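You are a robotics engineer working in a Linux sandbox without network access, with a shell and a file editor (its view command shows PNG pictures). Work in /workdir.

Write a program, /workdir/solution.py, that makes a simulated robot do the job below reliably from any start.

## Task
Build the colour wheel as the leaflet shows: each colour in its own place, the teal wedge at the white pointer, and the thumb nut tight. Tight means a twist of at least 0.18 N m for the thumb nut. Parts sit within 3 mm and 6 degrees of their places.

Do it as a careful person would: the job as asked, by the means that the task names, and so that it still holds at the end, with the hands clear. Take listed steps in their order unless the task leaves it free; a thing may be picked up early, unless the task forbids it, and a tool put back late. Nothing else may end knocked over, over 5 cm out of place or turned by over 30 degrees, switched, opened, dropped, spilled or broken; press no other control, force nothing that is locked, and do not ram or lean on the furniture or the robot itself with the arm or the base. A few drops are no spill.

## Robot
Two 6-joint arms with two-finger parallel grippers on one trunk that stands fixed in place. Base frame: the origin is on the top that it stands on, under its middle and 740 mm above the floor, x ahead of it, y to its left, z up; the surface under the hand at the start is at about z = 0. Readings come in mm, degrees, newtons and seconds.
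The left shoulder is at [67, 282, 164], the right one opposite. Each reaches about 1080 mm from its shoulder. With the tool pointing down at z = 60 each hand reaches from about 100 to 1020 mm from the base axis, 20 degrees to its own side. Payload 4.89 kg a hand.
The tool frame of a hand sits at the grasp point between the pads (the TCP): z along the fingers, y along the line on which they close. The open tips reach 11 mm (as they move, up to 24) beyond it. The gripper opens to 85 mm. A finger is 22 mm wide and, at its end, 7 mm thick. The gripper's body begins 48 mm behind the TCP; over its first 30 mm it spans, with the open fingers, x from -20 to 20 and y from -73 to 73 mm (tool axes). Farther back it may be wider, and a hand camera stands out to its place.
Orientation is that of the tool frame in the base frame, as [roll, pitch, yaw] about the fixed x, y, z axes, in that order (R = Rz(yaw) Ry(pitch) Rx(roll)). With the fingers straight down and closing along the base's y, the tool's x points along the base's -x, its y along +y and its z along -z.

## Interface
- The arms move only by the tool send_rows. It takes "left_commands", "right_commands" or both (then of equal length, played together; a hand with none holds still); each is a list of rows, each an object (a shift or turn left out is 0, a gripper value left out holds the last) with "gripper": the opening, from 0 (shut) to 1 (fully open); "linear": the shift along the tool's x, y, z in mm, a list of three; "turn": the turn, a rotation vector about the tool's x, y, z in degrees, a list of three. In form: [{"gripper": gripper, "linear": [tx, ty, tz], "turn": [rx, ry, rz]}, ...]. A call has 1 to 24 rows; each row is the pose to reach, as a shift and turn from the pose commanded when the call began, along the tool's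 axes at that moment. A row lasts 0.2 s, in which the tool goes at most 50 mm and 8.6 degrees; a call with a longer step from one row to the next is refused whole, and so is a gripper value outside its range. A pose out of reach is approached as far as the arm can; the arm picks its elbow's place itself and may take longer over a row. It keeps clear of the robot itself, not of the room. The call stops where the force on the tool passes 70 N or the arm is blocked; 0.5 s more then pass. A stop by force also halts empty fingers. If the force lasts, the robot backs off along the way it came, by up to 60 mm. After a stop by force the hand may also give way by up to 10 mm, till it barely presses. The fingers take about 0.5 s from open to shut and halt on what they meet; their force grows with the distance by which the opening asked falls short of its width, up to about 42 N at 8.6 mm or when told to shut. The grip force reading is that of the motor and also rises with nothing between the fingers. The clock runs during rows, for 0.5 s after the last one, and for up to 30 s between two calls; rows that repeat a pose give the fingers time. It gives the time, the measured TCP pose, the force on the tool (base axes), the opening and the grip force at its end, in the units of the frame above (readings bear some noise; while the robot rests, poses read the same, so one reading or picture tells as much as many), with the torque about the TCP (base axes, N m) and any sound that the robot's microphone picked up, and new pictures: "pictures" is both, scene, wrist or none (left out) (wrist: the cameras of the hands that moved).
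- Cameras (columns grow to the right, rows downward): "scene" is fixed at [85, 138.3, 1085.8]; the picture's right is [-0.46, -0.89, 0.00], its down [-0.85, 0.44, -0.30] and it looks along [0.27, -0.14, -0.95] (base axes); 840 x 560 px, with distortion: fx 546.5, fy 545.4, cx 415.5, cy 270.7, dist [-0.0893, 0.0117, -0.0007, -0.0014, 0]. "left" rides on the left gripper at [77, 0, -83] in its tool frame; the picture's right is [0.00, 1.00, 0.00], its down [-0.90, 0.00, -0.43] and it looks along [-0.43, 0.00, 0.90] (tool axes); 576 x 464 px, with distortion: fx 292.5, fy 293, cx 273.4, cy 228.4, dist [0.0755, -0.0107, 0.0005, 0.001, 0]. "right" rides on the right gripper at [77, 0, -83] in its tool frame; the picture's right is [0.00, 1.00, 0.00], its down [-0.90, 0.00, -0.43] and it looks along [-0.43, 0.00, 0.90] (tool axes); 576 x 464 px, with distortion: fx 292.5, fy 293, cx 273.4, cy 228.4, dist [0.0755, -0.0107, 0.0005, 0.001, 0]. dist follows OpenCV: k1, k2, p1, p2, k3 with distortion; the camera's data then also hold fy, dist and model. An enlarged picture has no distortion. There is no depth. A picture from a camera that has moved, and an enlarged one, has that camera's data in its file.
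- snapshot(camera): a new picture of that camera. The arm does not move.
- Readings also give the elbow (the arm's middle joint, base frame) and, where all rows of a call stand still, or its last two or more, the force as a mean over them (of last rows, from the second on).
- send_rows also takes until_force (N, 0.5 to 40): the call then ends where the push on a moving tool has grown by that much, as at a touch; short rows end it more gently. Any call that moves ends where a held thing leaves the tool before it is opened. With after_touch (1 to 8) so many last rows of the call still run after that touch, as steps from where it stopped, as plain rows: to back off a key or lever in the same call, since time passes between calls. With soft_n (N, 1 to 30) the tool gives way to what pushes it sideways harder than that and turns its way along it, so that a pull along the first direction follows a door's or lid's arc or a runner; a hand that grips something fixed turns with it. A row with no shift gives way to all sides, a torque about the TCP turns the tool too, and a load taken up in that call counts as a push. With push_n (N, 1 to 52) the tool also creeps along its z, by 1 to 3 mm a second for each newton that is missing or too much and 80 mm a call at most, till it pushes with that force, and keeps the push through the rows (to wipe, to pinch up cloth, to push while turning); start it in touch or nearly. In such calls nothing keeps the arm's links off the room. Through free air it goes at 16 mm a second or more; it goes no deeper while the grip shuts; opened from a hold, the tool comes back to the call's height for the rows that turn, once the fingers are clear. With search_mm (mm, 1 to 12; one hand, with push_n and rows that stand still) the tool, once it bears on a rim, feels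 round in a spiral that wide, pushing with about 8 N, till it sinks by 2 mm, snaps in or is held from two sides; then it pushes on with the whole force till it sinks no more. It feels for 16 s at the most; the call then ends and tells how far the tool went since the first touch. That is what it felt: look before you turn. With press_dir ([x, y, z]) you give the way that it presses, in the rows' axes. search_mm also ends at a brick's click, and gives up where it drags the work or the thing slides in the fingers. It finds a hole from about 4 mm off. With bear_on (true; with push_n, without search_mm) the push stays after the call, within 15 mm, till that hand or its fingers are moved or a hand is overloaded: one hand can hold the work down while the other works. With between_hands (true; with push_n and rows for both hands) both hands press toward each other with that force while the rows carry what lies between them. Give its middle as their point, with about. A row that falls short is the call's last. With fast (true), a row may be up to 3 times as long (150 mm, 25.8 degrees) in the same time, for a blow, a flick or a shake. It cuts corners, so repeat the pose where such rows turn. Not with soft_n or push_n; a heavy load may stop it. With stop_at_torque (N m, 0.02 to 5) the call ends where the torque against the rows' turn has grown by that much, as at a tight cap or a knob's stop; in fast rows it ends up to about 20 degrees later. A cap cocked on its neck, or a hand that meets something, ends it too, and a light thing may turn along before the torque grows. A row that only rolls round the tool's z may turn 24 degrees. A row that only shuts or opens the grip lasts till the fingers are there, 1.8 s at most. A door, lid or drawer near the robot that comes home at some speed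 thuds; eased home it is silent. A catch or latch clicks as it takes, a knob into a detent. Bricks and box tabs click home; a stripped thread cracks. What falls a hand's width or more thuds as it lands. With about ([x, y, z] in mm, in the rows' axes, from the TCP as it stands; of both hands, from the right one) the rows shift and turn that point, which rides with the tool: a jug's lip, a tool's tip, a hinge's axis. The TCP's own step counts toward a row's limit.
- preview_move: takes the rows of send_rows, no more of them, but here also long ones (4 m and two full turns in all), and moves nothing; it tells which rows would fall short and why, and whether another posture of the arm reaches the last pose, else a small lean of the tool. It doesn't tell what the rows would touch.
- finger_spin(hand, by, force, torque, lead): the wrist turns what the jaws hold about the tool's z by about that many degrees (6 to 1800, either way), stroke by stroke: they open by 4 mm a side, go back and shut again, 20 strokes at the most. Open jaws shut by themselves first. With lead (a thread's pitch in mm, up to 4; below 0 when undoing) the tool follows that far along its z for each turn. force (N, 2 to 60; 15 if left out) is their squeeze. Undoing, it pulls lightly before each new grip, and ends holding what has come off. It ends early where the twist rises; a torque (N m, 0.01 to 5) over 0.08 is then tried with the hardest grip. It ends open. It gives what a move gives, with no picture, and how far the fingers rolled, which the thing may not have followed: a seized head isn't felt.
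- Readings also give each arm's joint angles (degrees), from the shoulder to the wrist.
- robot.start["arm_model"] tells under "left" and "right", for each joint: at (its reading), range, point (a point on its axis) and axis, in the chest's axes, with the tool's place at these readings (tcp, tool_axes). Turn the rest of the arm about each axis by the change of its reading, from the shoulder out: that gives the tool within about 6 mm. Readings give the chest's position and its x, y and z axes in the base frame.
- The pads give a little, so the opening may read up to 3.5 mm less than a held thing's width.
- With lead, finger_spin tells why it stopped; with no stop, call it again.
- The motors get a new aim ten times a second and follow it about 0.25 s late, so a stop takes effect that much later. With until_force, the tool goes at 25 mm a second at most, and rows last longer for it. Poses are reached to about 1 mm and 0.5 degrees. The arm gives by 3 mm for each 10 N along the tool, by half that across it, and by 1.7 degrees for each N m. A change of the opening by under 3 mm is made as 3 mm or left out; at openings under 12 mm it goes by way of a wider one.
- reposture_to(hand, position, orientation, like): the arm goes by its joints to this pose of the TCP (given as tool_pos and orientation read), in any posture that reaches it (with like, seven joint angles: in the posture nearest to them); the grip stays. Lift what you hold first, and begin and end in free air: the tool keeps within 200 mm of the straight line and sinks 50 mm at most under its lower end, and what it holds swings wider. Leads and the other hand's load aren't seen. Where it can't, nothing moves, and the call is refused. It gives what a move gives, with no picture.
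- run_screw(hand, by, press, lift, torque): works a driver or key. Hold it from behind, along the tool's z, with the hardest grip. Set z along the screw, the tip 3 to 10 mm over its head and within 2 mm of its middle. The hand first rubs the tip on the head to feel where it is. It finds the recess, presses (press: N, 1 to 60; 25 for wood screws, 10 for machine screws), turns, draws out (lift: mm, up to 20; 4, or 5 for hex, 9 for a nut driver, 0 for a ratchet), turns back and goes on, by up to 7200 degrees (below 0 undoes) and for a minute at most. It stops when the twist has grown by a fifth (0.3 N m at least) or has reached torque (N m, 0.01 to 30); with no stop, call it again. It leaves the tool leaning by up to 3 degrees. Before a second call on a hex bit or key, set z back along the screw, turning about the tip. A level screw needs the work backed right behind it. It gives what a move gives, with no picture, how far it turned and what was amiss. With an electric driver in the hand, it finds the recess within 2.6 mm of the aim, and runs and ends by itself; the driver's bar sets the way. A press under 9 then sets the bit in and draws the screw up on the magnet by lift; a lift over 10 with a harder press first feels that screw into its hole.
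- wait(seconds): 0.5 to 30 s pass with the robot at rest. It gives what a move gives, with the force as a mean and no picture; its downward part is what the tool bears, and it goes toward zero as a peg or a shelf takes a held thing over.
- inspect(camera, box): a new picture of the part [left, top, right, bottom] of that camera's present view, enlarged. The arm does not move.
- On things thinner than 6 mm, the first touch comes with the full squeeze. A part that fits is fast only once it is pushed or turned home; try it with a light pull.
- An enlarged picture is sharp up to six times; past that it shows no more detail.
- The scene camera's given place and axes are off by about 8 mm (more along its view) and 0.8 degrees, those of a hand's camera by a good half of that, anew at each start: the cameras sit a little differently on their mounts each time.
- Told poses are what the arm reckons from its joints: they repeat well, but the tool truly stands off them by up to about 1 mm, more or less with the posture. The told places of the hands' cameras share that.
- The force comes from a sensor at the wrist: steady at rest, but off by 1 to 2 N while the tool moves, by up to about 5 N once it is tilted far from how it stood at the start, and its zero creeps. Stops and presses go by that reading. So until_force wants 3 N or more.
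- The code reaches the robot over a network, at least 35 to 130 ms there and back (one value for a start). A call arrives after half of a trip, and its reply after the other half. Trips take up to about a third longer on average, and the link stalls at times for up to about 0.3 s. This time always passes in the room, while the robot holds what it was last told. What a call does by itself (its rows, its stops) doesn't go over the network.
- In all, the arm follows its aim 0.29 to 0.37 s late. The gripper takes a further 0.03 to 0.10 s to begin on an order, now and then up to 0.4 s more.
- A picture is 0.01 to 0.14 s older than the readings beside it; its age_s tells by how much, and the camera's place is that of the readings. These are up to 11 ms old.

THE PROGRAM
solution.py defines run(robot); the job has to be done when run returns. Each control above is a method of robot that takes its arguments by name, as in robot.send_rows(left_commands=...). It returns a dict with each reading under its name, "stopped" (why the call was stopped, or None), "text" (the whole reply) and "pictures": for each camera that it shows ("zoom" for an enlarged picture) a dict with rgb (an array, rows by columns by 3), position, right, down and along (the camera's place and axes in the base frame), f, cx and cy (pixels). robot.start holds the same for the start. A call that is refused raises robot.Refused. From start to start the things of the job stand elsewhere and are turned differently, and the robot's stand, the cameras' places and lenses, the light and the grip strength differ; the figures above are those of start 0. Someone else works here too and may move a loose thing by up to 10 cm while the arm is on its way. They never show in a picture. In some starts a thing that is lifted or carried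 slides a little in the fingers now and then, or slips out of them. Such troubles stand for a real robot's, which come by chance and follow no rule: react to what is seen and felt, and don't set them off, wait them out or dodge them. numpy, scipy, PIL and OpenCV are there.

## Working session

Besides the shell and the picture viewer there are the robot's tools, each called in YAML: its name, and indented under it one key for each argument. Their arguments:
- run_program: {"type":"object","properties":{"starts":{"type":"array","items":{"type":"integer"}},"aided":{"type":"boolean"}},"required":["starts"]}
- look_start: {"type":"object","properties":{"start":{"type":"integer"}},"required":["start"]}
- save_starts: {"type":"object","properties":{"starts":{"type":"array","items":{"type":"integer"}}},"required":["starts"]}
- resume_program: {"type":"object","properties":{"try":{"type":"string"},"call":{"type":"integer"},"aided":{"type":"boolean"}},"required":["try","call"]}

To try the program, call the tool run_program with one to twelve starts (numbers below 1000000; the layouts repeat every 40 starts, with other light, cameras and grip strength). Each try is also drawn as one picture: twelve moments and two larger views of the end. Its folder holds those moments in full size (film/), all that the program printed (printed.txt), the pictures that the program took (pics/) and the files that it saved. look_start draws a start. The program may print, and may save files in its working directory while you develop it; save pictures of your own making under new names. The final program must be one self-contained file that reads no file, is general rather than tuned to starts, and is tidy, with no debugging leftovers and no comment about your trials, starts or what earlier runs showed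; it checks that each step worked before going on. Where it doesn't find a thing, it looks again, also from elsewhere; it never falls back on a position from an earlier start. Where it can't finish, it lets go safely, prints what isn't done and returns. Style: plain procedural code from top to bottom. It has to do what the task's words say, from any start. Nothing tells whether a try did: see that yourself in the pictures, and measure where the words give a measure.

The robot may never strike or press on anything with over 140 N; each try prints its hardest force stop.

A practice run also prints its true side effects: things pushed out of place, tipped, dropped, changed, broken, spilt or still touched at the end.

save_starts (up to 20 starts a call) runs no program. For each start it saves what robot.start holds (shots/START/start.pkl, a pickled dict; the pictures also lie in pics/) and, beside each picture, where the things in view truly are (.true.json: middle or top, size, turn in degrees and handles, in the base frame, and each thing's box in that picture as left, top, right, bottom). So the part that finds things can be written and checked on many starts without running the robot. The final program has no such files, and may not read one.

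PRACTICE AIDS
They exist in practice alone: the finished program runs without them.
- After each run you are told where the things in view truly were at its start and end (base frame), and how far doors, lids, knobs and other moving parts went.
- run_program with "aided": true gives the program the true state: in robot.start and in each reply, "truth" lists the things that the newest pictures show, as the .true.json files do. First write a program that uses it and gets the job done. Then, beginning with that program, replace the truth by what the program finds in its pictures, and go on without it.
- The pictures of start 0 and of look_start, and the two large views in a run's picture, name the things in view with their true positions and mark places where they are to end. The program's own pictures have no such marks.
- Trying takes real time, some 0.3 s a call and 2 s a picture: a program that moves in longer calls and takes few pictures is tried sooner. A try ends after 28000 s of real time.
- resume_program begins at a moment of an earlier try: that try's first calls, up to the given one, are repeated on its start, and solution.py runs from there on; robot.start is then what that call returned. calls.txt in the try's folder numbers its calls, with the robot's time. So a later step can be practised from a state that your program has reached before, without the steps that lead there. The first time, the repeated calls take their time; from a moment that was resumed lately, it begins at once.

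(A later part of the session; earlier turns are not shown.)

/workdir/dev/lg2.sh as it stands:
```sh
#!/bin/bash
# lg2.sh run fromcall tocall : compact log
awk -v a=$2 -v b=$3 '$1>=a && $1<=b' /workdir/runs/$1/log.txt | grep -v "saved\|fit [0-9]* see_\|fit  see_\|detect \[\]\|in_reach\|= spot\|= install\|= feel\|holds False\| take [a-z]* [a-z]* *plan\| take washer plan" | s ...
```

run_program:
  starts: [262,263,264,265,266,268,269,270,271,272,273,275]

```text
start 262: the program ran to its end; ended at 1285 s after 822 calls; force stops 0; side effects: none; picture: runs/034_start262/film.png
truly, at the start (base frame, mm): teal wedge middle [179.0, -293.0, 22.0], turned -54.0 degrees; navy wedge middle [195.0, 194.0, 25.0], turned -91.0 degrees; plum wedge middle [358.0, -294.0, 28.0], turned -110.0 degrees; pink wedge middle [362.0, 180.0, 28.0], turned 90.0 degrees; red wedge middle [258.0, -200.0, 28.0], turned -80.0 degrees; coral wedge middle [458.0, 180.0, 28.0], turned -90.0 degrees; mustard wedge middle [358.0, -201.0, 28.0], turned -65.0 degrees; cream wedge middle [233.0, 286.0, 28.0], turned -175.0 degrees; brown wedge middle [462.0, -200.0, 28.0], turned 90.0 degrees; sage wedge middle [358.0, 275.0, 28.0], turned -80.0 degrees; white sample disc middle [355.0, 370.0, 23.0], turned -90.0 degrees; grey sample disc middle [244.0, 384.0, 23.0], turned -154.0 degrees; black sample disc middle [445.0, 370.0, 23.0], turned -90.0 degrees; gold sample disc middle [304.0, 435.0, 17.0], turned -178.0 degrees; hub plate middle [465.0, -310.0, 21.0], turned -90.0 degrees; steel washer middle [330.0, -395.0, 22.0], turned -90.0 degrees
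truly, at the end (base frame, mm): teal wedge middle [416.0, -10.0, 51.0], turned -90.0 degrees; navy wedge middle [404.0, -48.0, 51.0], turned -126.0 degrees; plum wedge middle [372.0, -70.0, 51.0], turned -162.0 degrees; pink wedge middle [333.0, -70.0, 51.0], turned 163.0 degrees; red wedge middle [301.0, -47.0, 51.0], turned 125.0 degrees; coral wedge middle [289.0, -9.0, 51.0], turned 90.0 degrees; mustard wedge middle [301.0, 28.0, 51.0], turned 54.0 degrees; cream wedge middle [333.0, 51.0, 51.0], turned 17.0 degrees; brown wedge middle [372.0, 51.0, 51.0], turned -18.0 degrees; sage wedge middle [404.0, 27.0, 51.0], turned -54.0 degrees; white sample disc middle [449.0, 86.0, 47.0], turned -132.0 degrees; grey sample disc middle [448.0, -106.0, 47.0], turned -93.0 degrees; black sample disc middle [256.0, -106.0, 47.0], turned -163.0 degrees; gold sample disc middle [257.0, 87.0, 47.0], turned 89.0 degrees; hub plate middle [352.0, -9.0, 59.0], turned -55.0 degrees; steel washer middle [352.0, -9.0, 70.0], turned -19.0 degrees
The wheel is built and the thumb nut is tight.

start 263: the program ran to its end; ended at 1382 s after 847 calls; force stops 0; side effects: none; picture: runs/034_start263/film.png
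truly, at the start (base frame, mm): teal wedge middle [168.0, -289.0, 19.0], turned -31.0 degrees; navy wedge middle [186.0, 177.0, 23.0], turned 103.0 degrees; plum wedge middle [358.0, -294.0, 28.0], turned -110.0 degrees; pink wedge middle [362.0, 180.0, 28.0], turned 90.0 degrees; red wedge middle [258.0, -200.0, 28.0], turned -80.0 degrees; coral wedge middle [458.0, 180.0, 28.0], turned -90.0 degrees; mustard wedge middle [358.0, -201.0, 28.0], turned -65.0 degrees; cream wedge middle [185.0, 291.0, 23.0], turned -93.0 degrees; brown wedge middle [462.0, -200.0, 28.0], turned 90.0 degrees; sage wedge middle [358.0, 275.0, 28.0], turned -80.0 degrees; white sample disc middle [355.0, 370.0, 23.0], turned -90.0 degrees; grey sample disc middle [238.0, 379.0, 23.0], turned 92.0 degrees; black sample disc middle [302.0, 434.0, 17.0], turned -145.0 degrees; gold sample disc middle [460.0, 275.0, 23.0], turned -90.0 degrees; hub plate middle [465.0, -310.0, 21.0], turned -90.0 degrees; steel washer middle [330.0, -395.0, 22.0], turned -90.0 degrees
truly, at the end (base frame, mm): teal wedge middle [418.0, -8.0, 51.0], turned -90.0 degrees; navy wedge middle [405.0, -46.0, 51.0], turned -126.0 degrees; plum wedge middle [374.0, -69.0, 51.0], turned -162.0 degrees; pink wedge middle [334.0, -69.0, 51.0], turned 162.0 degrees; red wedge middle [303.0, -45.0, 51.0], turned 126.0 degrees; coral wedge middle [290.0, -8.0, 51.0], turned 90.0 degrees; mustard wedge middle [303.0, 29.0, 51.0], turned 54.0 degrees; cream wedge middle [335.0, 51.0, 51.0], turned 18.0 degrees; brown wedge middle [375.0, 52.0, 51.0], turned -18.0 degrees; sage wedge middle [406.0, 29.0, 51.0], turned -55.0 degrees; white sample disc middle [451.0, 87.0, 47.0], turned -131.0 degrees; grey sample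 disc middle [450.0, -105.0, 47.0], turned 149.0 degrees; black sample disc middle [258.0, -104.0, 47.0], turned 100.0 degrees; gold sample disc middle [258.0, 87.0, 47.0], turned -132.0 degrees; hub plate middle [355.0, -8.0, 59.0], turned -45.0 degrees; thumb nut middle [354.0, -8.0, 85.0], turned -81.0 degrees
The wheel is built and the thumb nut is tight.

start 264: the program ran to its end; ended at 1821 s after 1399 calls; force stops 0; side effects: none; picture: runs/034_start264/film.png
truly, at the start (base frame, mm): teal wedge middle [187.0, -356.0, 23.0], turned -62.0 degrees; navy wedge middle [170.0, 166.0, 16.0], turned 53.0 degrees; plum wedge middle [358.0, -294.0, 28.0], turned -110.0 degrees; pink wedge middle [362.0, 180.0, 28.0], turned 90.0 degrees; red wedge middle [236.0, -242.0, 28.0], turned -127.0 degrees; coral wedge middle [458.0, 180.0, 28.0], turned -90.0 degrees; mustard wedge middle [358.0, -201.0, 28.0], turned -65.0 degrees; cream wedge middle [186.0, 271.0, 23.0], turned -94.0 degrees; brown wedge middle [462.0, -200.0, 28.0], turned 90.0 degrees; sage wedge middle [358.0, 275.0, 28.0], turned -80.0 degrees; white sample disc middle [298.0, 434.0, 17.0], turned 126.0 degrees; grey sample disc middle [214.0, 369.0, 23.0], turned -123.0 degrees; black sample disc middle [445.0, 370.0, 23.0], turned -90.0 degrees; gold sample disc middle [460.0, 275.0, 23.0], turned -90.0 degrees; hub plate middle [465.0, -310.0, 21.0], turned -90.0 degrees; steel washer middle [330.0, -395.0, 22.0], turned -90.0 degrees
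truly, at the end (base frame, mm): teal wedge middle [418.0, -10.0, 52.0], turned -90.0 degrees; navy wedge middle [407.0, -48.0, 52.0], turned -126.0 degrees; plum wedge middle [374.0, -71.0, 52.0], turned -162.0 degrees; pink wedge middle [336.0, -71.0, 52.0], turned 162.0 degrees; red wedge middle [304.0, -47.0, 52.0], turned 125.0 degrees; coral wedge middle [291.0, -10.0, 52.0], turned 90.0 degrees; mustard wedge middle [304.0, 27.0, 52.0], turned 54.0 degrees; cream wedge middle [335.0, 50.0, 52.0], turned 18.0 degrees; brown wedge middle [374.0, 49.0, 52.0], turned -18.0 degrees; sage wedge middle [407.0, 27.0, 52.0], turned -54.0 degrees; white sample disc middle [451.0, 86.0, 47.0], turned 31.0 degrees; grey sample disc middle [450.0, -106.0, 47.0], turned -37.0 degrees; black sample disc middle [259.0, -107.0, 47.0], turned -153.0 degrees; gold sample disc middle [259.0, 86.0, 47.0], turned -129.0 degrees; hub plate middle [355.0, -10.0, 59.0], turned -41.0 degrees; steel washer middle [355.0, -11.0, 70.0], turned -25.0 degrees
Not done: thumb nut

start 265: the program ran to its end; ended at 1270 s after 829 calls; force stops 0; side effects: none; picture: runs/034_start265/film.png
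truly, at the start (base frame, mm): teal wedge middle [173.0, -314.0, 16.0], turned 138.0 degrees; navy wedge middle [168.0, 232.0, 16.0], turned 123.0 degrees; plum wedge middle [358.0, -244.0, 28.0], turned -110.0 degrees; pink wedge middle [362.0, 230.0, 28.0], turned 90.0 degrees; red wedge middle [216.0, -146.0, 28.0], turned -130.0 degrees; coral wedge middle [450.0, 222.0, 28.0], turned 81.0 degrees; mustard wedge middle [358.0, -151.0, 28.0], turned -65.0 degrees; cream wedge middle [170.0, 338.0, 20.0], turned -37.0 degrees; brown wedge middle [462.0, -150.0, 28.0], turned 90.0 degrees; sage wedge middle [358.0, 325.0, 28.0], turned -80.0 degrees; white sample disc middle [355.0, 420.0, 23.0], turned -90.0 degrees; grey sample disc middle [214.0, 423.0, 23.0], turned -5.0 degrees; black sample disc middle [445.0, 420.0, 23.0], turned -90.0 degrees; gold sample disc middle [460.0, 325.0, 23.0], turned -90.0 degrees; hub plate middle [465.0, -260.0, 21.0], turned -90.0 degrees; steel washer middle [330.0, -345.0, 22.0], turned -90.0 degrees
truly, at the end (base frame, mm): teal wedge middle [417.0, 41.0, 51.0], turned -90.0 degrees; navy wedge middle [404.0, 4.0, 51.0], turned -126.0 degrees; plum wedge middle [372.0, -20.0, 51.0], turned -162.0 degrees; pink wedge middle [333.0, -19.0, 51.0], turned 162.0 degrees; red wedge middle [301.0, 3.0, 51.0], turned 126.0 degrees; coral wedge middle [289.0, 41.0, 51.0], turned 90.0 degrees; mustard wedge middle [302.0, 79.0, 51.0], turned 54.0 degrees; cream wedge middle [334.0, 101.0, 51.0], turned 18.0 degrees; brown wedge middle [372.0, 102.0, 51.0], turned -18.0 degrees; sage wedge middle [404.0, 78.0, 51.0], turned -53.0 degrees; white sample disc middle [448.0, 137.0, 47.0], turned -135.0 degrees; grey sample disc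 middle [449.0, -54.0, 47.0], turned 49.0 degrees; black sample disc middle [256.0, -55.0, 47.0], turned -165.0 degrees; gold sample disc middle [256.0, 137.0, 47.0], turned -123.0 degrees; hub plate middle [354.0, 41.0, 59.0], turned -55.0 degrees; thumb nut middle [353.0, 41.0, 85.0], turned -35.0 degrees
The wheel is built and the thumb nut is tight.

start 266: the program ran to its end; ended at 1232 s after 806 calls; force stops 0; side effects: none; picture: runs/034_start266/film.png
truly, at the start (base frame, mm): teal wedge middle [226.0, -273.0, 28.0], turned 80.0 degrees; navy wedge middle [169.0, 238.0, 16.0], turned -80.0 degrees; plum wedge middle [358.0, -244.0, 28.0], turned -110.0 degrees; pink wedge middle [362.0, 230.0, 28.0], turned 90.0 degrees; red wedge middle [163.0, -158.0, 16.0], turned 127.0 degrees; coral wedge middle [458.0, 230.0, 28.0], turned -90.0 degrees; mustard wedge middle [358.0, -151.0, 28.0], turned -65.0 degrees; cream wedge middle [211.0, 336.0, 28.0], turned 48.0 degrees; brown wedge middle [462.0, -150.0, 28.0], turned 90.0 degrees; sage wedge middle [358.0, 325.0, 28.0], turned -80.0 degrees; white sample disc middle [355.0, 420.0, 23.0], turned -90.0 degrees; grey sample disc middle [259.0, 438.0, 23.0], turned -127.0 degrees; black sample disc middle [445.0, 420.0, 23.0], turned -90.0 degrees; gold sample disc middle [460.0, 325.0, 23.0], turned -90.0 degrees; hub plate middle [465.0, -260.0, 21.0], turned -90.0 degrees; steel washer middle [330.0, -345.0, 22.0], turned -90.0 degrees
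truly, at the end (base frame, mm): teal wedge middle [417.0, 41.0, 51.0], turned -90.0 degrees; navy wedge middle [405.0, 4.0, 51.0], turned -126.0 degrees; plum wedge middle [373.0, -19.0, 51.0], turned -162.0 degrees; pink wedge middle [334.0, -18.0, 51.0], turned 162.0 degrees; red wedge middle [302.0, 4.0, 51.0], turned 126.0 degrees; coral wedge middle [290.0, 41.0, 51.0], turned 90.0 degrees; mustard wedge middle [302.0, 79.0, 51.0], turned 54.0 degrees; cream wedge middle [334.0, 102.0, 51.0], turned 18.0 degrees; brown wedge middle [373.0, 102.0, 51.0], turned -18.0 degrees; sage wedge middle [405.0, 78.0, 51.0], turned -53.0 degrees; white sample disc middle [450.0, 137.0, 47.0], turned -129.0 degrees; grey sample disc middle [450.0, -54.0, 47.0], turned 164.0 degrees; black sample disc middle [257.0, -55.0, 47.0], turned -161.0 degrees; gold sample disc middle [257.0, 137.0, 47.0], turned -124.0 degrees; hub plate middle [354.0, 42.0, 59.0], turned -48.0 degrees; steel washer middle [353.0, 41.0, 70.0], turned -39.0 degrees
The wheel is built and the thumb nut is tight.

start 268: the program ran to its end; ended at 1234 s after 789 calls; force stops 0; side effects: none; picture: runs/034_start268/film.png
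truly, at the start (base frame, mm): teal wedge middle [246.0, -290.0, 28.0], turned 66.0 degrees; navy wedge middle [258.0, 229.0, 28.0], turned -65.0 degrees; plum wedge middle [358.0, -244.0, 28.0], turned -110.0 degrees; pink wedge middle [368.0, 225.0, 28.0], turned -111.0 degrees; red wedge middle [166.0, -182.0, 16.0], turned -15.0 degrees; coral wedge middle [458.0, 230.0, 28.0], turned -90.0 degrees; mustard wedge middle [358.0, -151.0, 28.0], turned -65.0 degrees; cream wedge middle [214.0, 365.0, 28.0], turned 70.0 degrees; brown wedge middle [462.0, -150.0, 28.0], turned 90.0 degrees; sage wedge middle [358.0, 325.0, 28.0], turned -80.0 degrees; white sample disc middle [318.0, 443.0, 23.0], turned 65.0 degrees; grey sample disc middle [210.0, 455.0, 23.0], turned 162.0 degrees; black sample disc middle [445.0, 420.0, 23.0], turned -90.0 degrees; gold sample disc middle [460.0, 325.0, 23.0], turned -90.0 degrees; hub plate middle [465.0, -260.0, 21.0], turned -90.0 degrees; steel washer middle [330.0, -345.0, 22.0], turned -90.0 degrees
truly, at the end (base frame, mm): teal wedge middle [417.0, 40.0, 51.0], turned -90.0 degrees; navy wedge middle [405.0, 3.0, 51.0], turned -126.0 degrees; plum wedge middle [373.0, -19.0, 51.0], turned -162.0 degrees; pink wedge middle [334.0, -19.0, 51.0], turned 162.0 degrees; red wedge middle [303.0, 4.0, 51.0], turned 126.0 degrees; coral wedge middle [290.0, 41.0, 51.0], turned 90.0 degrees; mustard wedge middle [302.0, 78.0, 51.0], turned 54.0 degrees; cream wedge middle [334.0, 101.0, 51.0], turned 18.0 degrees; brown wedge middle [373.0, 101.0, 51.0], turned -18.0 degrees; sage wedge middle [405.0, 78.0, 51.0], turned -54.0 degrees; white sample disc middle [450.0, 137.0, 47.0], turned 5.0 degrees; grey sample disc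 middle [449.0, -56.0, 47.0], turned 71.0 degrees; black sample disc middle [257.0, -56.0, 47.0], turned -167.0 degrees; gold sample disc middle [258.0, 136.0, 47.0], turned -124.0 degrees; hub plate middle [354.0, 40.0, 59.0], turned -53.0 degrees; steel washer middle [354.0, 40.0, 70.0], turned -44.0 degrees
The wheel is built and the thumb nut is tight.

start 269: the program ran to its end; ended at 1353 s after 867 calls; force stops 0; side effects: none; picture: runs/034_start269/film.png
truly, at the start (base frame, mm): teal wedge middle [164.0, -280.0, 16.0], turned -69.0 degrees; navy wedge middle [175.0, 132.0, 16.0], turned 20.0 degrees; plum wedge middle [358.0, -294.0, 28.0], turned -110.0 degrees; pink wedge middle [362.0, 180.0, 28.0], turned 90.0 degrees; red wedge middle [258.0, -200.0, 28.0], turned -80.0 degrees; coral wedge middle [458.0, 180.0, 28.0], turned -90.0 degrees; mustard wedge middle [358.0, -201.0, 28.0], turned -65.0 degrees; cream wedge middle [258.0, 276.0, 28.0], turned -110.0 degrees; brown wedge middle [462.0, -200.0, 28.0], turned 90.0 degrees; sage wedge middle [358.0, 275.0, 28.0], turned -80.0 degrees; white sample disc middle [264.0, 433.0, 17.0], turned -134.0 degrees; grey sample disc middle [265.0, 370.0, 23.0], turned -90.0 degrees; black sample disc middle [194.0, 360.0, 18.0], turned 39.0 degrees; gold sample disc middle [460.0, 275.0, 23.0], turned -90.0 degrees; hub plate middle [465.0, -310.0, 21.0], turned -90.0 degrees; steel washer middle [330.0, -395.0, 22.0], turned -90.0 degrees
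truly, at the end (base frame, mm): teal wedge middle [417.0, -9.0, 51.0], turned -90.0 degrees; navy wedge middle [405.0, -47.0, 51.0], turned -126.0 degrees; plum wedge middle [372.0, -70.0, 51.0], turned -162.0 degrees; pink wedge middle [333.0, -68.0, 51.0], turned 162.0 degrees; red wedge middle [301.0, -46.0, 51.0], turned 126.0 degrees; coral wedge middle [289.0, -8.0, 51.0], turned 90.0 degrees; mustard wedge middle [303.0, 28.0, 51.0], turned 54.0 degrees; cream wedge middle [334.0, 51.0, 51.0], turned 18.0 degrees; brown wedge middle [373.0, 52.0, 51.0], turned -18.0 degrees; sage wedge middle [404.0, 28.0, 51.0], turned -54.0 degrees; white sample disc middle [450.0, 87.0, 47.0], turned 152.0 degrees; grey sample disc middle [449.0, -105.0, 47.0], turned -147.0 degrees; black sample disc middle [257.0, -104.0, 47.0], turned 120.0 degrees; gold sample disc middle [257.0, 88.0, 47.0], turned -134.0 degrees; hub plate middle [353.0, -8.0, 59.0], turned -41.0 degrees; thumb nut middle [353.0, -9.0, 85.0], turned 150.0 degrees
The wheel is built and the thumb nut is tight.

start 270: the program ran to its end; ended at 1297 s after 797 calls; force stops 0; side effects: none; picture: runs/034_start270/film.png
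truly, at the start (base frame, mm): teal wedge middle [166.0, -236.0, 19.0], turned -55.0 degrees; navy wedge middle [222.0, 222.0, 28.0], turned -123.0 degrees; plum wedge middle [358.0, -244.0, 28.0], turned -110.0 degrees; pink wedge middle [362.0, 230.0, 28.0], turned 90.0 degrees; red wedge middle [258.0, -150.0, 28.0], turned -80.0 degrees; coral wedge middle [458.0, 230.0, 28.0], turned -90.0 degrees; mustard wedge middle [358.0, -151.0, 28.0], turned -65.0 degrees; cream wedge middle [213.0, 314.0, 28.0], turned -88.0 degrees; brown wedge middle [462.0, -150.0, 28.0], turned 90.0 degrees; sage wedge middle [358.0, 325.0, 28.0], turned -80.0 degrees; white sample disc middle [355.0, 420.0, 23.0], turned -90.0 degrees; grey sample disc middle [264.0, 467.0, 23.0], turned 1.0 degrees; black sample disc middle [445.0, 420.0, 23.0], turned -90.0 degrees; gold sample disc middle [460.0, 325.0, 23.0], turned -90.0 degrees; hub plate middle [465.0, -260.0, 21.0], turned -90.0 degrees; steel washer middle [330.0, -345.0, 22.0], turned -90.0 degrees
truly, at the end (base frame, mm): teal wedge middle [416.0, 41.0, 51.0], turned -90.0 degrees; navy wedge middle [404.0, 3.0, 51.0], turned -126.0 degrees; plum wedge middle [372.0, -19.0, 51.0], turned -162.0 degrees; pink wedge middle [333.0, -20.0, 51.0], turned 162.0 degrees; red wedge middle [301.0, 5.0, 51.0], turned 126.0 degrees; coral wedge middle [288.0, 42.0, 51.0], turned 90.0 degrees; mustard wedge middle [301.0, 80.0, 51.0], turned 54.0 degrees; cream wedge middle [332.0, 102.0, 51.0], turned 18.0 degrees; brown wedge middle [372.0, 102.0, 51.0], turned -18.0 degrees; sage wedge middle [403.0, 78.0, 51.0], turned -54.0 degrees; white sample disc middle [449.0, 137.0, 47.0], turned -132.0 degrees; grey sample disc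 middle [448.0, -54.0, 47.0], turned -77.0 degrees; black sample disc middle [256.0, -54.0, 47.0], turned -162.0 degrees; gold sample disc middle [256.0, 138.0, 47.0], turned -133.0 degrees; hub plate middle [352.0, 42.0, 59.0], turned -50.0 degrees; steel washer middle [352.0, 42.0, 70.0], turned -41.0 degrees
The wheel is built and the thumb nut is tight.

start 271: the program ran to its end; ended at 1396 s after 897 calls; force stops 0; side effects: none; picture: runs/034_start271/film.png
truly, at the start (base frame, mm): teal wedge middle [216.0, -279.0, 28.0], turned -101.0 degrees; navy wedge middle [199.0, 226.0, 26.0], turned 139.0 degrees; plum wedge middle [358.0, -244.0, 28.0], turned -110.0 degrees; pink wedge middle [362.0, 230.0, 28.0], turned 90.0 degrees; red wedge middle [192.0, -160.0, 25.0], turned 66.0 degrees; coral wedge middle [458.0, 230.0, 28.0], turned -90.0 degrees; mustard wedge middle [358.0, -151.0, 28.0], turned -65.0 degrees; cream wedge middle [224.0, 327.0, 28.0], turned 124.0 degrees; brown wedge middle [462.0, -150.0, 28.0], turned 90.0 degrees; sage wedge middle [358.0, 325.0, 28.0], turned -80.0 degrees; white sample disc middle [325.0, 418.0, 23.0], turned 92.0 degrees; grey sample disc middle [279.0, 484.0, 17.0], turned 77.0 degrees; black sample disc middle [445.0, 420.0, 23.0], turned -90.0 degrees; gold sample disc middle [191.0, 450.0, 17.0], turned 41.0 degrees; hub plate middle [465.0, -260.0, 21.0], turned -90.0 degrees; steel washer middle [330.0, -345.0, 22.0], turned -90.0 degrees
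truly, at the end (base frame, mm): teal wedge middle [418.0, 41.0, 51.0], turned -90.0 degrees; navy wedge middle [406.0, 4.0, 51.0], turned -126.0 degrees; plum wedge middle [373.0, -19.0, 51.0], turned -162.0 degrees; pink wedge middle [334.0, -19.0, 51.0], turned 161.0 degrees; red wedge middle [302.0, 4.0, 51.0], turned 126.0 degrees; coral wedge middle [290.0, 42.0, 51.0], turned 90.0 degrees; mustard wedge middle [303.0, 79.0, 51.0], turned 54.0 degrees; cream wedge middle [335.0, 102.0, 51.0], turned 17.0 degrees; brown wedge middle [374.0, 102.0, 51.0], turned -18.0 degrees; sage wedge middle [406.0, 79.0, 51.0], turned -54.0 degrees; white sample disc middle [450.0, 137.0, 47.0], turned 45.0 degrees; grey sample disc middle [450.0, -54.0, 47.0], turned -22.0 degrees; black sample disc middle [258.0, -54.0, 47.0], turned -166.0 degrees; gold sample disc middle [258.0, 138.0, 47.0], turned -51.0 degrees; hub plate middle [354.0, 42.0, 59.0], turned -55.0 degrees; thumb nut middle [354.0, 41.0, 85.0], turned 6.0 degrees
The wheel is built and the thumb nut is tight.

start 272: the program ran to its end; ended at 1347 s after 876 calls; force stops 0; side effects: none; picture: runs/034_start272/film.png
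truly, at the start (base frame, mm): teal wedge middle [176.0, -277.0, 20.0], turned -35.0 degrees; navy wedge middle [258.0, 229.0, 28.0], turned -65.0 degrees; plum wedge middle [358.0, -244.0, 28.0], turned -110.0 degrees; pink wedge middle [362.0, 230.0, 28.0], turned 90.0 degrees; red wedge middle [229.0, -163.0, 28.0], turned -12.0 degrees; coral wedge middle [458.0, 230.0, 28.0], turned -90.0 degrees; mustard wedge middle [358.0, -151.0, 28.0], turned -65.0 degrees; cream wedge middle [164.0, 322.0, 16.0], turned -175.0 degrees; brown wedge middle [462.0, -150.0, 28.0], turned 90.0 degrees; sage wedge middle [358.0, 325.0, 28.0], turned -80.0 degrees; white sample disc middle [233.0, 484.0, 17.0], turned -127.0 degrees; grey sample disc middle [307.0, 479.0, 19.0], turned -175.0 degrees; black sample disc middle [445.0, 420.0, 23.0], turned -90.0 degrees; gold sample disc middle [460.0, 325.0, 23.0], turned -90.0 degrees; hub plate middle [465.0, -260.0, 21.0], turned -90.0 degrees; steel washer middle [330.0, -345.0, 22.0], turned -90.0 degrees
truly, at the end (base frame, mm): teal wedge middle [416.0, 38.0, 51.0], turned -90.0 degrees; navy wedge middle [404.0, 0.0, 51.0], turned -126.0 degrees; plum wedge middle [373.0, -22.0, 51.0], turned -162.0 degrees; pink wedge middle [333.0, -23.0, 51.0], turned 162.0 degrees; red wedge middle [302.0, 1.0, 51.0], turned 126.0 degrees; coral wedge middle [289.0, 39.0, 51.0], turned 90.0 degrees; mustard wedge middle [301.0, 76.0, 51.0], turned 54.0 degrees; cream wedge middle [332.0, 99.0, 51.0], turned 18.0 degrees; brown wedge middle [372.0, 99.0, 51.0], turned -18.0 degrees; sage wedge middle [404.0, 75.0, 51.0], turned -54.0 degrees; white sample disc middle [448.0, 134.0, 47.0], turned 134.0 degrees; grey sample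 disc middle [449.0, -57.0, 47.0], turned 81.0 degrees; black sample disc middle [257.0, -59.0, 47.0], turned -168.0 degrees; gold sample disc middle [256.0, 134.0, 47.0], turned -136.0 degrees; hub plate middle [353.0, 38.0, 59.0], turned -47.0 degrees; thumb nut middle [353.0, 38.0, 85.0], turned 86.0 degrees
The wheel is built and the thumb nut is tight.

start 273: the program ran to its end; ended at 1262 s after 811 calls; force stops 0; side effects: none; picture: runs/034_start273/film.png
truly, at the start (base frame, mm): teal wedge middle [230.0, -290.0, 28.0], turned -180.0 degrees; navy wedge middle [213.0, 225.0, 28.0], turned 43.0 degrees; plum wedge middle [358.0, -244.0, 28.0], turned -110.0 degrees; pink wedge middle [362.0, 230.0, 28.0], turned 90.0 degrees; red wedge middle [258.0, -150.0, 28.0], turned -80.0 degrees; coral wedge middle [458.0, 230.0, 28.0], turned -90.0 degrees; mustard wedge middle [358.0, -151.0, 28.0], turned -65.0 degrees; cream wedge middle [198.0, 347.0, 26.0], turned 9.0 degrees; brown wedge middle [462.0, -150.0, 28.0], turned 90.0 degrees; sage wedge middle [358.0, 325.0, 28.0], turned -80.0 degrees; white sample disc middle [310.0, 481.0, 18.0], turned -174.0 degrees; grey sample disc middle [226.0, 424.0, 23.0], turned 50.0 degrees; black sample disc middle [445.0, 420.0, 23.0], turned -90.0 degrees; gold sample disc middle [460.0, 325.0, 23.0], turned -90.0 degrees; hub plate middle [465.0, -260.0, 21.0], turned -90.0 degrees; steel washer middle [330.0, -345.0, 22.0], turned -90.0 degrees
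truly, at the end (base frame, mm): teal wedge middle [417.0, 40.0, 51.0], turned -90.0 degrees; navy wedge middle [404.0, 2.0, 51.0], turned -126.0 degrees; plum wedge middle [372.0, -21.0, 51.0], turned -162.0 degrees; pink wedge middle [333.0, -21.0, 51.0], turned 163.0 degrees; red wedge middle [301.0, 2.0, 51.0], turned 126.0 degrees; coral wedge middle [289.0, 40.0, 51.0], turned 90.0 degrees; mustard wedge middle [302.0, 77.0, 51.0], turned 54.0 degrees; cream wedge middle [333.0, 100.0, 51.0], turned 18.0 degrees; brown wedge middle [373.0, 100.0, 51.0], turned -19.0 degrees; sage wedge middle [405.0, 77.0, 51.0], turned -54.0 degrees; white sample disc middle [449.0, 136.0, 47.0], turned 99.0 degrees; grey sample disc middle [449.0, -57.0, 47.0], turned 107.0 degrees; black sample disc middle [257.0, -56.0, 47.0], turned -154.0 degrees; gold sample disc middle [256.0, 136.0, 47.0], turned -129.0 degrees; hub plate middle [353.0, 40.0, 59.0], turned -53.0 degrees; steel washer middle [353.0, 39.0, 70.0], turned -38.0 degrees
The wheel is built and the thumb nut is tight.

start 275: the program ran to its end; ended at 1197 s after 792 calls; force stops 0; side effects: none; picture: runs/034_start275/film.png
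truly, at the start (base frame, mm): teal wedge middle [258.0, -45.0, 28.0], turned -90.0 degrees; navy wedge middle [258.0, 429.0, 28.0], turned -65.0 degrees; plum wedge middle [358.0, -44.0, 28.0], turned -110.0 degrees; pink wedge middle [362.0, 430.0, 28.0], turned 90.0 degrees; red wedge middle [170.0, -17.0, 16.0], turned 170.0 degrees; coral wedge middle [458.0, 430.0, 28.0], turned -90.0 degrees; mustard wedge middle [358.0, 49.0, 28.0], turned -65.0 degrees; cream wedge middle [157.0, 563.0, 16.0], turned -40.0 degrees; brown wedge middle [462.0, 50.0, 28.0], turned 90.0 degrees; sage wedge middle [358.0, 525.0, 28.0], turned -80.0 degrees; white sample disc middle [275.0, 616.0, 23.0], turned -70.0 degrees; grey sample disc middle [191.0, 658.0, 17.0], turned 36.0 degrees; black sample disc middle [445.0, 620.0, 23.0], turned -90.0 degrees; gold sample disc middle [460.0, 525.0, 23.0], turned -90.0 degrees; hub plate middle [465.0, -60.0, 21.0], turned -90.0 degrees; steel washer middle [330.0, -145.0, 22.0], turned -90.0 degrees
truly, at the end (base frame, mm): teal wedge middle [416.0, 240.0, 51.0], turned -90.0 degrees; navy wedge middle [403.0, 202.0, 51.0], turned -126.0 degrees; plum wedge middle [371.0, 179.0, 51.0], turned -162.0 degrees; pink wedge middle [332.0, 180.0, 51.0], turned 162.0 degrees; red wedge middle [301.0, 202.0, 51.0], turned 126.0 degrees; coral wedge middle [288.0, 240.0, 51.0], turned 91.0 degrees; mustard wedge middle [300.0, 278.0, 51.0], turned 54.0 degrees; cream wedge middle [333.0, 301.0, 51.0], turned 18.0 degrees; brown wedge middle [371.0, 300.0, 51.0], turned -18.0 degrees; sage wedge middle [404.0, 278.0, 51.0], turned -53.0 degrees; white sample disc middle [447.0, 337.0, 47.0], turned -132.0 degrees; grey sample disc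 middle [448.0, 145.0, 47.0], turned -108.0 degrees; black sample disc middle [256.0, 144.0, 47.0], turned -165.0 degrees; gold sample disc middle [255.0, 336.0, 47.0], turned -67.0 degrees; hub plate middle [352.0, 240.0, 59.0], turned -60.0 degrees; steel washer middle [352.0, 241.0, 70.0], turned -54.0 degrees
The wheel is built and the thumb nut is tight.
```

```bash
cd /workdir/dev; grep -n "install thumb nut" ../runs/034_start264/log.txt | head -3; c=$(grep "install thumb nut" ../runs/034_start264/log.txt | head -1 | awk '{print $1}'); W=230 ./lg2.sh 034_start264 $c $((c+110)) | head -90
```

```text
427: 748 1008.4 install thumb nut
637: 973 1283.4 install thumb nut
842:1187 1548.2 install thumb nut
 748 1008.4 fit shows_seated washer s0.73 d [ 0.39 -0.74 -0.06] r [-0.1 0. 0. ]
 748 1008.4 = review None 
 748 1008.4 install thumb nut
 748 1008.4 spot thumb nut [ 215.1 -454.9 19. ] 210 170 0.15
 752 1013.5 = detect [nut[ 215.5 -454.6 19.7]t17 s0.85 c[-5. 5. 26.]] 
 752 1013.5 = plan_grasp plan(right cost 154 rest 0 w30 lean 25 U[-13. 161. 45. 16. 120. -29.]) 
 756 1017.6 fit 147 take nut s0.82 d [ 0.43 -0.28 -0.47] r [ 2. -1.2 0.5]
 763 1027.6 = take False 
 763 1027.6 spot thumb nut [ 215.6 -455.3 19.3] 210 170 0.15
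 767 1031.7 spot thumb nut [ 215.6 -455.3 19.3] 360 380 0.25
 771 1035.5 spot thumb nut [ 215.6 -455.3 19.3] 360 380 0.25
 775 1039.4 spot thumb nut [ 226. -390.7 20. ] 360 380 0.25
 779 1043.4 spot thumb nut [ 116.1 -480.8 20. ] 360 380 0.25
 780 1045.5 spot thumb nut [ 316.1 -480.6 20. ] 360 380 0.25
 784 1048.4 = detect [nut[ 222.2 -482.9 14.7]t90 s0.47 c[-3. 6. 25.]] 
 784 1048.4 spot thumb nut [ 115.9 -300.8 20. ] 360 380 0.25
 788 1053.6 spot thumb nut [ 315.9 -300.6 20. ] 360 380 0.25
 792 1057.5 = detect [nut[ 223.2 -472.9 13.4]t0 s0.36 c[-53. 8. 24.]] 
 792 1057.5 spot thumb nut [ 406. -390.5 20. ] 360 380 0.25
 796 1061.4 spot thumb nut [ 225.8 -210.7 20. ] 360 380 0.25
 800 1065.7 spot thumb nut [ 405.8 -210.5 20. ] 360 380 0.25
 804 1070.9 spot thumb nut [ 115.7 -110.8 20. ] 360 380 0.25
 808 1075.9 spot thumb nut [ 315.7 -110.6 20. ] 360 380 0.25
 812 1080.4 spot thumb nut [225.6 -10.7 20. ] 360 380 0.25
 816 1084.3 spot thumb nut [405.6 -10.5 20. ] 360 380 0.25
 820 1088.2 spot thumb nut [115.5 89.2 20. ] 360 380 0.25
 827 1100.1 spot thumb nut [315.5 89.4 20. ] 360 380 0.25
 831 1104.0 spot thumb nut [225.4 189.3 20. ] 360 380 0.25
 835 1109.5 = detect [nut[262.5 110.8 16.1]t96 s0.47 c[-38. 14. 9.]] 
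 835 1109.5 spot thumb nut [405.4 189.5 20. ] 360 380 0.25
 843 1128.4 spot thumb nut [115.3 279.2 20. ] 360 380 0.25
 847 1133.4 spot thumb nut [315.3 279.4 20. ] 360 380 0.25
 851 1137.3 spot thumb nut [225.2 369.3 20. ] 360 380 0.25
 855 1141.3 spot thumb nut [405.2 369.5 20. ] 360 380 0.25
```

```bash
cd /workdir/dev; for d in ../runs/034_*; do echo $d; grep "press \|rise False\|take False\|put_in False\|put_down [lr]\|twist False\|= in_seat\|holds False" $d/log.txt | cut -c1-130 | head -12; done
```

```text
../runs/034_start262
 663  914.8   = in_seat True cpu1.3
 786 1088.2   press None dz 0.0 base [ 0.3  0.  79.3]
 792 1157.3    = twist False 
 798 1225.9    = twist False 
../runs/034_start263
 174  281.5   press 2 dz -6.2 base [ 52.5 -39.7  36.7]
 334  517.0   press 2 dz -6.3 base [-67.1   1.2  35.4]
 568  856.7   press 2 dz -5.5 base [ 96.7 -96.3  36.4]
 674  991.2   = in_seat True cpu1.5
 794 1161.3   press None dz -0.1 base [ 0.6 -0.3 84.8]
 795 1167.3   press 2 dz -6.6 base [ 0.6  1.1 78.2]
 801 1236.2    = twist False 
 807 1305.0    = twist False 
 845 1377.6   = in_seat True cpu1.8
../runs/034_start264
 148  222.0   press 2 dz -7.1 base [ 52.2 -38.7  35.9]
 310  434.5   press 2 dz -6.6 base [-66.3   1.7  36.4]
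 433  605.2   press 2 dz -5.9 base [19.  61.4 35.7]
 595  833.1   press 2 dz -5.6 base [-95.  -95.9  35.9]
 608  848.7   = take False 
 664  908.6   = in_seat True cpu1.4
 761 1024.7   holds False 0.0 30
 763 1027.6   = take False 
../runs/034_start265
 376  519.1   press 2 dz -7.1 base [-19.3  62.4  35.9]
 402  556.7   = put_in False 
 404  559.3  put_down right wedge[ 462.6 -150.3   27. ]t0 s0.77 c[-32.   9.  -9.] 0
 450  626.2   press 2 dz -5.6 base [20.9 62.7 36.8]
 690  943.8   press 2 dz -23.5 base [ 1.4 -0.6 50.1]
 778 1063.5   press None dz 0.0 base [ 0.1  0.5 80.1]
 784 1133.7    = twist False 
 790 1199.9    = twist False 
 827 1265.5   = in_seat True cpu1.4
../runs/034_start266
 224  316.3   press 2 dz -5.4 base [-19.4 -60.8  36.7]
 421  566.3   press 2 dz -6.0 base [20.  62.1 35.9]
 482  640.0   holds False 0.0 36
 484  642.9   = take False 
 525  698.8   press 2 dz -5.9 base [95.9 95.3 36.4]
 601  802.4   press 2 dz -5.5 base [-96.8 -97.9  36.4]
 638  862.5   press 2 dz -6.2 base [-96.4  93.7  36.1]
 771 1038.0   press None dz 0.0 base [-0.2  0.1 80.1]
 777 1107.6    = twist False 
 783 1174.9    = twist False 
../runs/034_start268
 268  381.5   press 2 dz -6.3 base [-54.  -38.1  35.8]
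 395  572.0   press 2 dz -7.8 base [-20.8  64.8  35.4]
 548  772.0   press 2 dz -6.4 base [ 94.8 -94.8  36.5]
 586  820.3   press 2 dz -6.6 base [-96.7 -94.   36. ]
 624  868.9   press 2 dz -5.9 base [-95.8  97.6  35.9]
 754 1035.9   press None dz 0.0 base [-0.4  0.  79.9]
 760 1108.3    = twist False 
 766 1177.1    = twist False 
../runs/034_start269
 181  279.2   press 2 dz -6.9 base [ 20.8 -63.4  35.9]
 204  309.6   = rise False 
 204  309.6  holds False 0.0 15
 388  590.1   press 2 dz -5.0 base [-52.3  37.   36.5]
 449  671.2   = rise False 
 449  671.2  holds False 0.0 15
 800 1129.7   press None dz 0.0 base [ 0.2  0.2 80. ]
 806 1201.0    = twist False 
 812 1267.9    = twist False 
 849 1334.7   = in_seat True cpu1.7
 865 1347.5   = in_seat True cpu1.2
../runs/034_start270
 224  333.5   press 2 dz -5.3 base [-19.6 -63.   35.8]
 306  451.3   press 2 dz -6.5 base [-64.6  -0.5  36. ]
 508  739.4   press 2 dz -6.5 base [97.5 96.6 36.4]
 548  795.3   press 2 dz -6.5 base [ 97.  -95.5  36.9]
 623  892.8   press 2 dz -6.1 base [-94.4  96.2  35.8]
 758 1084.6   press None dz 0.0 base [ 0.7 -0.3 82.8]
 759 1098.8   press 2 dz -5.0 base [ 1.4 -1.4 77.7]
 765 1165.5    = twist False 
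 771 1231.3    = twist False 
../runs/034_start271
 345  498.9   press 2 dz -3.3 base [-56.   42.   39.5]
 603  855.3   = take False 
 623  874.0   = take False 
 684  951.9   = in_seat True cpu1.5
 788 1100.5    holds False 0.0 30
 788 1100.5    holds False 0.0 30
 788 1100.5    holds False 0.0 30
 788 1100.5   = put_in False 
 788 1100.5  holds False 0.0 30
 788 1100.5  holds False 0.0 30
 788 1100.5  holds False 0.0 30
 836 1182.9   press None dz 0.0 base [-0.1 -0.2 80.2]
../runs/034_start272
 575  814.0   holds False 0.0 36
 577  817.1   = take False 
 610  866.3   press 2 dz -5.6 base [-97.1 -97.9  36.1]
 682  951.4   = in_seat True cpu1.4
 783 1083.4  put_down right nut[ 165.9 -372.9   13.5]t0 s0.82 c[-19.   5.  27.] 0
 823 1135.7   press None dz 0.0 base [-0.3 -0.  80. ]
 829 1208.1    = twist False 
 835 1276.7    = twist False 
 874 1341.5   = in_seat True cpu1.3
../runs/034_start273
 147  219.2   press 2 dz -6.7 base [ 52.7 -38.5  36.1]
 308  432.4   press 2 dz -6.9 base [-67.1   0.8  35.3]
 550  775.2   press 2 dz -5.7 base [ 96.8 -96.1  36.7]
 590  831.3   press 2 dz -3.3 base [-95.6 -95.8  38.3]
 653  899.1   = in_seat True cpu1.4
 688  949.1   press 2 dz -33.0 base [ 0.6  0.8 50.7]
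 774 1064.6   press None dz 0.0 base [-0.3  0.5 80.2]
 780 1135.2    = twist False 
 786 1203.7    = twist False 
../runs/034_start275
 151  239.0   press 2 dz -6.1 base [ 53.5 -37.7  36.1]
 626  817.6   = in_seat True cpu1.3
 756  997.8   press None dz 0.0 base [-0.1  0.2 79.7]
 762 1070.2    = twist False 
 768 1138.4    = twist False 
```

```bash
cd /workdir/dev; export OMP_NUM_THREADS=1 OPENBLAS_NUM_THREADS=1; awk '$1>=748 && $1<=795' ../runs/034_start264/log.txt | cut -c1-330 | head -60; grep -n "nut\[" ../runs/034_start264/log.txt | head -30 | cut -c1-200; cat fv.py
```

```text
 748 1008.4   fit 145 see_wheel wheel s0.76 d [ 0.38  0.04 -0.05] r [-0.  0.  0.]
 748 1008.4   fit  shows_seated washer s0.73 d [ 0.39 -0.74 -0.06] r [-0.1  0.   0. ]
 748 1008.4  = review None 
 748 1008.4 install thumb nut
 748 1008.4  spot thumb nut [ 215.1 -454.9   19. ] 210 170 0.15
 752 1013.5    = detect [nut[ 215.5 -454.6   19.7]t17 s0.85 c[-5.  5. 26.]] 
 752 1013.5   saved 146
 752 1013.5   = spot True cpu1.1
 752 1013.5   = plan_grasp plan(right cost 154 rest 0 w30 lean 25 U[-13. 161.  45.  16. 120. -29.]) 
 752 1013.5  take thumb nut plan(right cost 154 rest 0 w30 lean 25 U[-13. 161.  45.  16. 120. -29.
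 756 1017.6   fit 147 take nut s0.82 d [ 0.43 -0.28 -0.47] r [ 2.  -1.2  0.5]
 761 1024.7   holds False 0.0 30
 763 1027.6   = take False 
 763 1027.6  spot thumb nut [ 215.6 -455.3   19.3] 210 170 0.15
 767 1031.7    = detect [] 
 767 1031.7   saved 148
 767 1031.7   = spot False cpu1.3
 767 1031.7  spot thumb nut [ 215.6 -455.3   19.3] 360 380 0.25
 771 1035.5    = detect [] 
 771 1035.5   saved 149
 771 1035.5   = spot False cpu1.1
 771 1035.5  spot thumb nut [ 215.6 -455.3   19.3] 360 380 0.25
 775 1039.4    = detect [] 
 775 1039.4   saved 150
 775 1039.4   = spot False cpu1.3
 775 1039.4  spot thumb nut [ 226.  -390.7   20. ] 360 380 0.25
 779 1043.4    = detect [] 
 779 1043.4   saved 151
 779 1043.4   = spot False cpu1.0
 779 1043.4  spot thumb nut [ 116.1 -480.8   20. ] 360 380 0.25
 780 1045.5   = spot False 
 780 1045.5  spot thumb nut [ 316.1 -480.6   20. ] 360 380 0.25
 784 1048.4    = detect [nut[ 222.2 -482.9   14.7]t90 s0.47 c[-3.  6. 25.]] 
 784 1048.4   saved 152
 784 1048.4   = spot False cpu1.3
 784 1048.4  spot thumb nut [ 115.9 -300.8   20. ] 360 380 0.25
 788 1053.6    = detect [] 
 788 1053.6   saved 153
 788 1053.6   = spot False cpu1.0
 788 1053.6  spot thumb nut [ 315.9 -300.6   20. ] 360 380 0.25
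 792 1057.5    = detect [nut[ 223.2 -472.9   13.4]t0 s0.36 c[-53.   8.  24.]] 
 792 1057.5   saved 154
 792 1057.5   = spot False cpu1.2
 792 1057.5  spot thumb nut [ 406.  -390.5   20. ] 360 380 0.25
20:  70  105.2   = detect [hub[ 465.4 -310.2   21. ]t0 s0.85 c[36. -9. -7.], wedge[ 187.7 -356.8   22.5]t15 s0.76 c[ -5. -71. -22.], wedge[ 358.2 -294.3   27.5]t0 s0.60 c[-25.  23. -40.], nut[ 215.8 -
22:  74  114.4   = detect [wedge[ 188.  -356.3   24.5]t15 s0.73 c[ -5. -70. -23.], wedge[ 358.1 -294.2   27.5]t0 s0.72 c[-25.  25. -43.], wedge[ 236.2 -241.6   27.5]t0 s0.75 c[-38.  63. -15.], nut[ 21
429: 752 1013.5    = detect [nut[ 215.5 -454.6   19.7]t17 s0.85 c[-5.  5. 26.]] 
456: 784 1048.4    = detect [nut[ 222.2 -482.9   14.7]t90 s0.47 c[-3.  6. 25.]] 
464: 792 1057.5    = detect [nut[ 223.2 -472.9   13.4]t0 s0.36 c[-53.   8.  24.]] 
504: 835 1109.5    = detect [nut[262.5 110.8  16.1]t96 s0.47 c[-38.  14.   9.]] 
534: 868 1153.7    = detect [nut[ 222.5 -472.3   26.5]t16 s0.50 c[-37.   6.  20.]] cpu1.1
556: 889 1179.1    = detect [nut[ 218.5 -471.2   13.4]t0 s0.59 c[-65.  11.  26.]] 
572: 905 1197.6    = detect [nut[233.3 -51.5  21.2]t102 s0.68 c[-19.   0.  -2.]] 
639: 977 1288.7    = detect [nut[ 221.5 -478.8   13.5]t180 s0.36 c[-36.   9.  26.]] 
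643: 981 1292.4    = detect [nut[ 220.1 -474.4   13.5]t0 s0.36 c[-25.   6.  21.]] 
651: 989 1301.4    = detect [nut[ 220.  -470.9   13.4]t0 s0.63 c[-51.   9.  23.]] 
669:1006 1322.8    = detect [nut[ 219.1 -472.6   13.5]t23 s0.84 c[-63.  12.  26.]] 
743:1086 1420.2    = detect [nut[ 221.2 -482.    14.7]t90 s0.36 c[-9.  6. 25.]] 
751:1094 1431.8    = detect [nut[ 223.3 -476.8   29.3]t24 s0.47 c[-16.   5.  21.]] 
844:1191 1553.5    = detect [nut[ 219.5 -479.4   13.4]t180 s0.36 c[-51.   8.  26.]] 
848:1195 1557.3    = detect [nut[ 220.  -474.1   13.4]t0 s0.40 c[-20.   6.  21.]] 
852:1199 1561.8    = detect [nut[ 219.4 -477.2   14.7]t90 s0.41 c[-19.   6.  22.]] 
856:1203 1566.4    = detect [nut[ 220.4 -472.3   15.1]t13 s0.66 c[-50.   9.  25.]] 
860:1207 1571.7    = detect [nut[ 222.2 -473.    13.4]t0 s0.38 c[-50.   6.  22.]] 
878:1224 1591.3    = detect [nut[ 221.6 -471.9   11.8]t22 s0.86 c[-62.  11.  27.]] 
882:1228 1596.2    = detect [nut[ 218.3 -480.1   14.7]t90 s0.36 c[-49.   7.  24.]] 
886:1232 1600.7    = detect [nut[227.2 -46.9  15.8]t79 s0.71 c[-9.  0. -2.]] 
890:1236 1605.8    = detect [nut[499.5 -33.9  35.2]t66 s0.64 c[-18.   1.   1.]] 
898:1244 1614.2    = detect [nut[232.3 -40.2  17.3]t113 s0.65 c[-30.   1.  -1.]] 
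922:1275 1662.3    = detect [nut[508.7   6.   25.1]t64 s0.65 c[-11.   0.  -0.]] 
982:1333 1730.2    = detect [nut[ 514.8 -159.6   28.6]t101 s0.63 c[3. 0. 1.]] 
1006:1360 1764.8    = detect [nut[238.1  76.3  18.8]t98 s0.55 c[-17.   7.   6.], nut[218.6 -30.5  31.9]t98 s0.69 c[ 2. -0. -1.]] 
from tv import *
np.set_printoptions(precision=2,suppress=True,linewidth=200)
def load(f):
    d=pickle.load(open(f,'rb')); v=d['view']; v.rgb=cv2.imdecode(v.rgb,1)
    light=np.log(v.rgb.astype(np.float32)+30); v.tones=cv2.GaussianBlur(light@np.float32([[0.33,1.1,0],[0.45,-1.1,0.8],[0.22,0,-0.8]]),(0,0),.8); return d
def show(d,scale=1):
    v=d['view']
    if 'found' in d: return draw(v,[(t.kind,t.pose,f"{t.kind} {t.score:.2f}") for t in d['found']],scale)
    return draw(v,[(d['kind'],d['at'],f"{d['score']:.2f}")],scale)
if __name__=='__main__':
    # fv.py cols width run:n,n,n ...
    ims=[]
    for a in sys.argv[3:]:
        r,ns=a.split(':')
        for n in ns.split(','):
            raw=n.endswith('r'); d=load(glob.glob(f'/workdir/runs/{r}/fits/{int(n.rstrip("r")):04d}*')[0]); ims.append(d['view'].rgb if raw else show(d))
    sheet(ims,int(sys.argv[1]),int(sys.argv[2]))
```

```bash
cd /workdir/dev; export OMP_NUM_THREADS=1 OPENBLAS_NUM_THREADS=1; awk '$1>=1000 && $1<=1012' ../runs/034_start264/log.txt | cut -c1-200; python3 fv.py 3 500 034_start264:146,147,148r,149r,152r,154r
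```

```text
1002 1316.7    = detect [] 
1002 1316.7   saved 202
1002 1316.7   = spot False cpu1.2
1002 1316.7  spot thumb nut [ 115.9 -300.8   20. ] 360 380 0.25
1006 1322.8    = detect [nut[ 219.1 -472.6   13.5]t23 s0.84 c[-63.  12.  26.]] 
1006 1322.8   saved 203
1006 1322.8   = spot True cpu1.2
1006 1322.8  spot thumb nut [ 219.1 -472.6   13.5] 210 170 0.25
1010 1327.5    = detect [] 
1010 1327.5   saved 204
1010 1327.5   = spot False cpu1.1
1010 1327.5  spot thumb nut [ 406.  -390.5   20. ] 360 380 0.25
```

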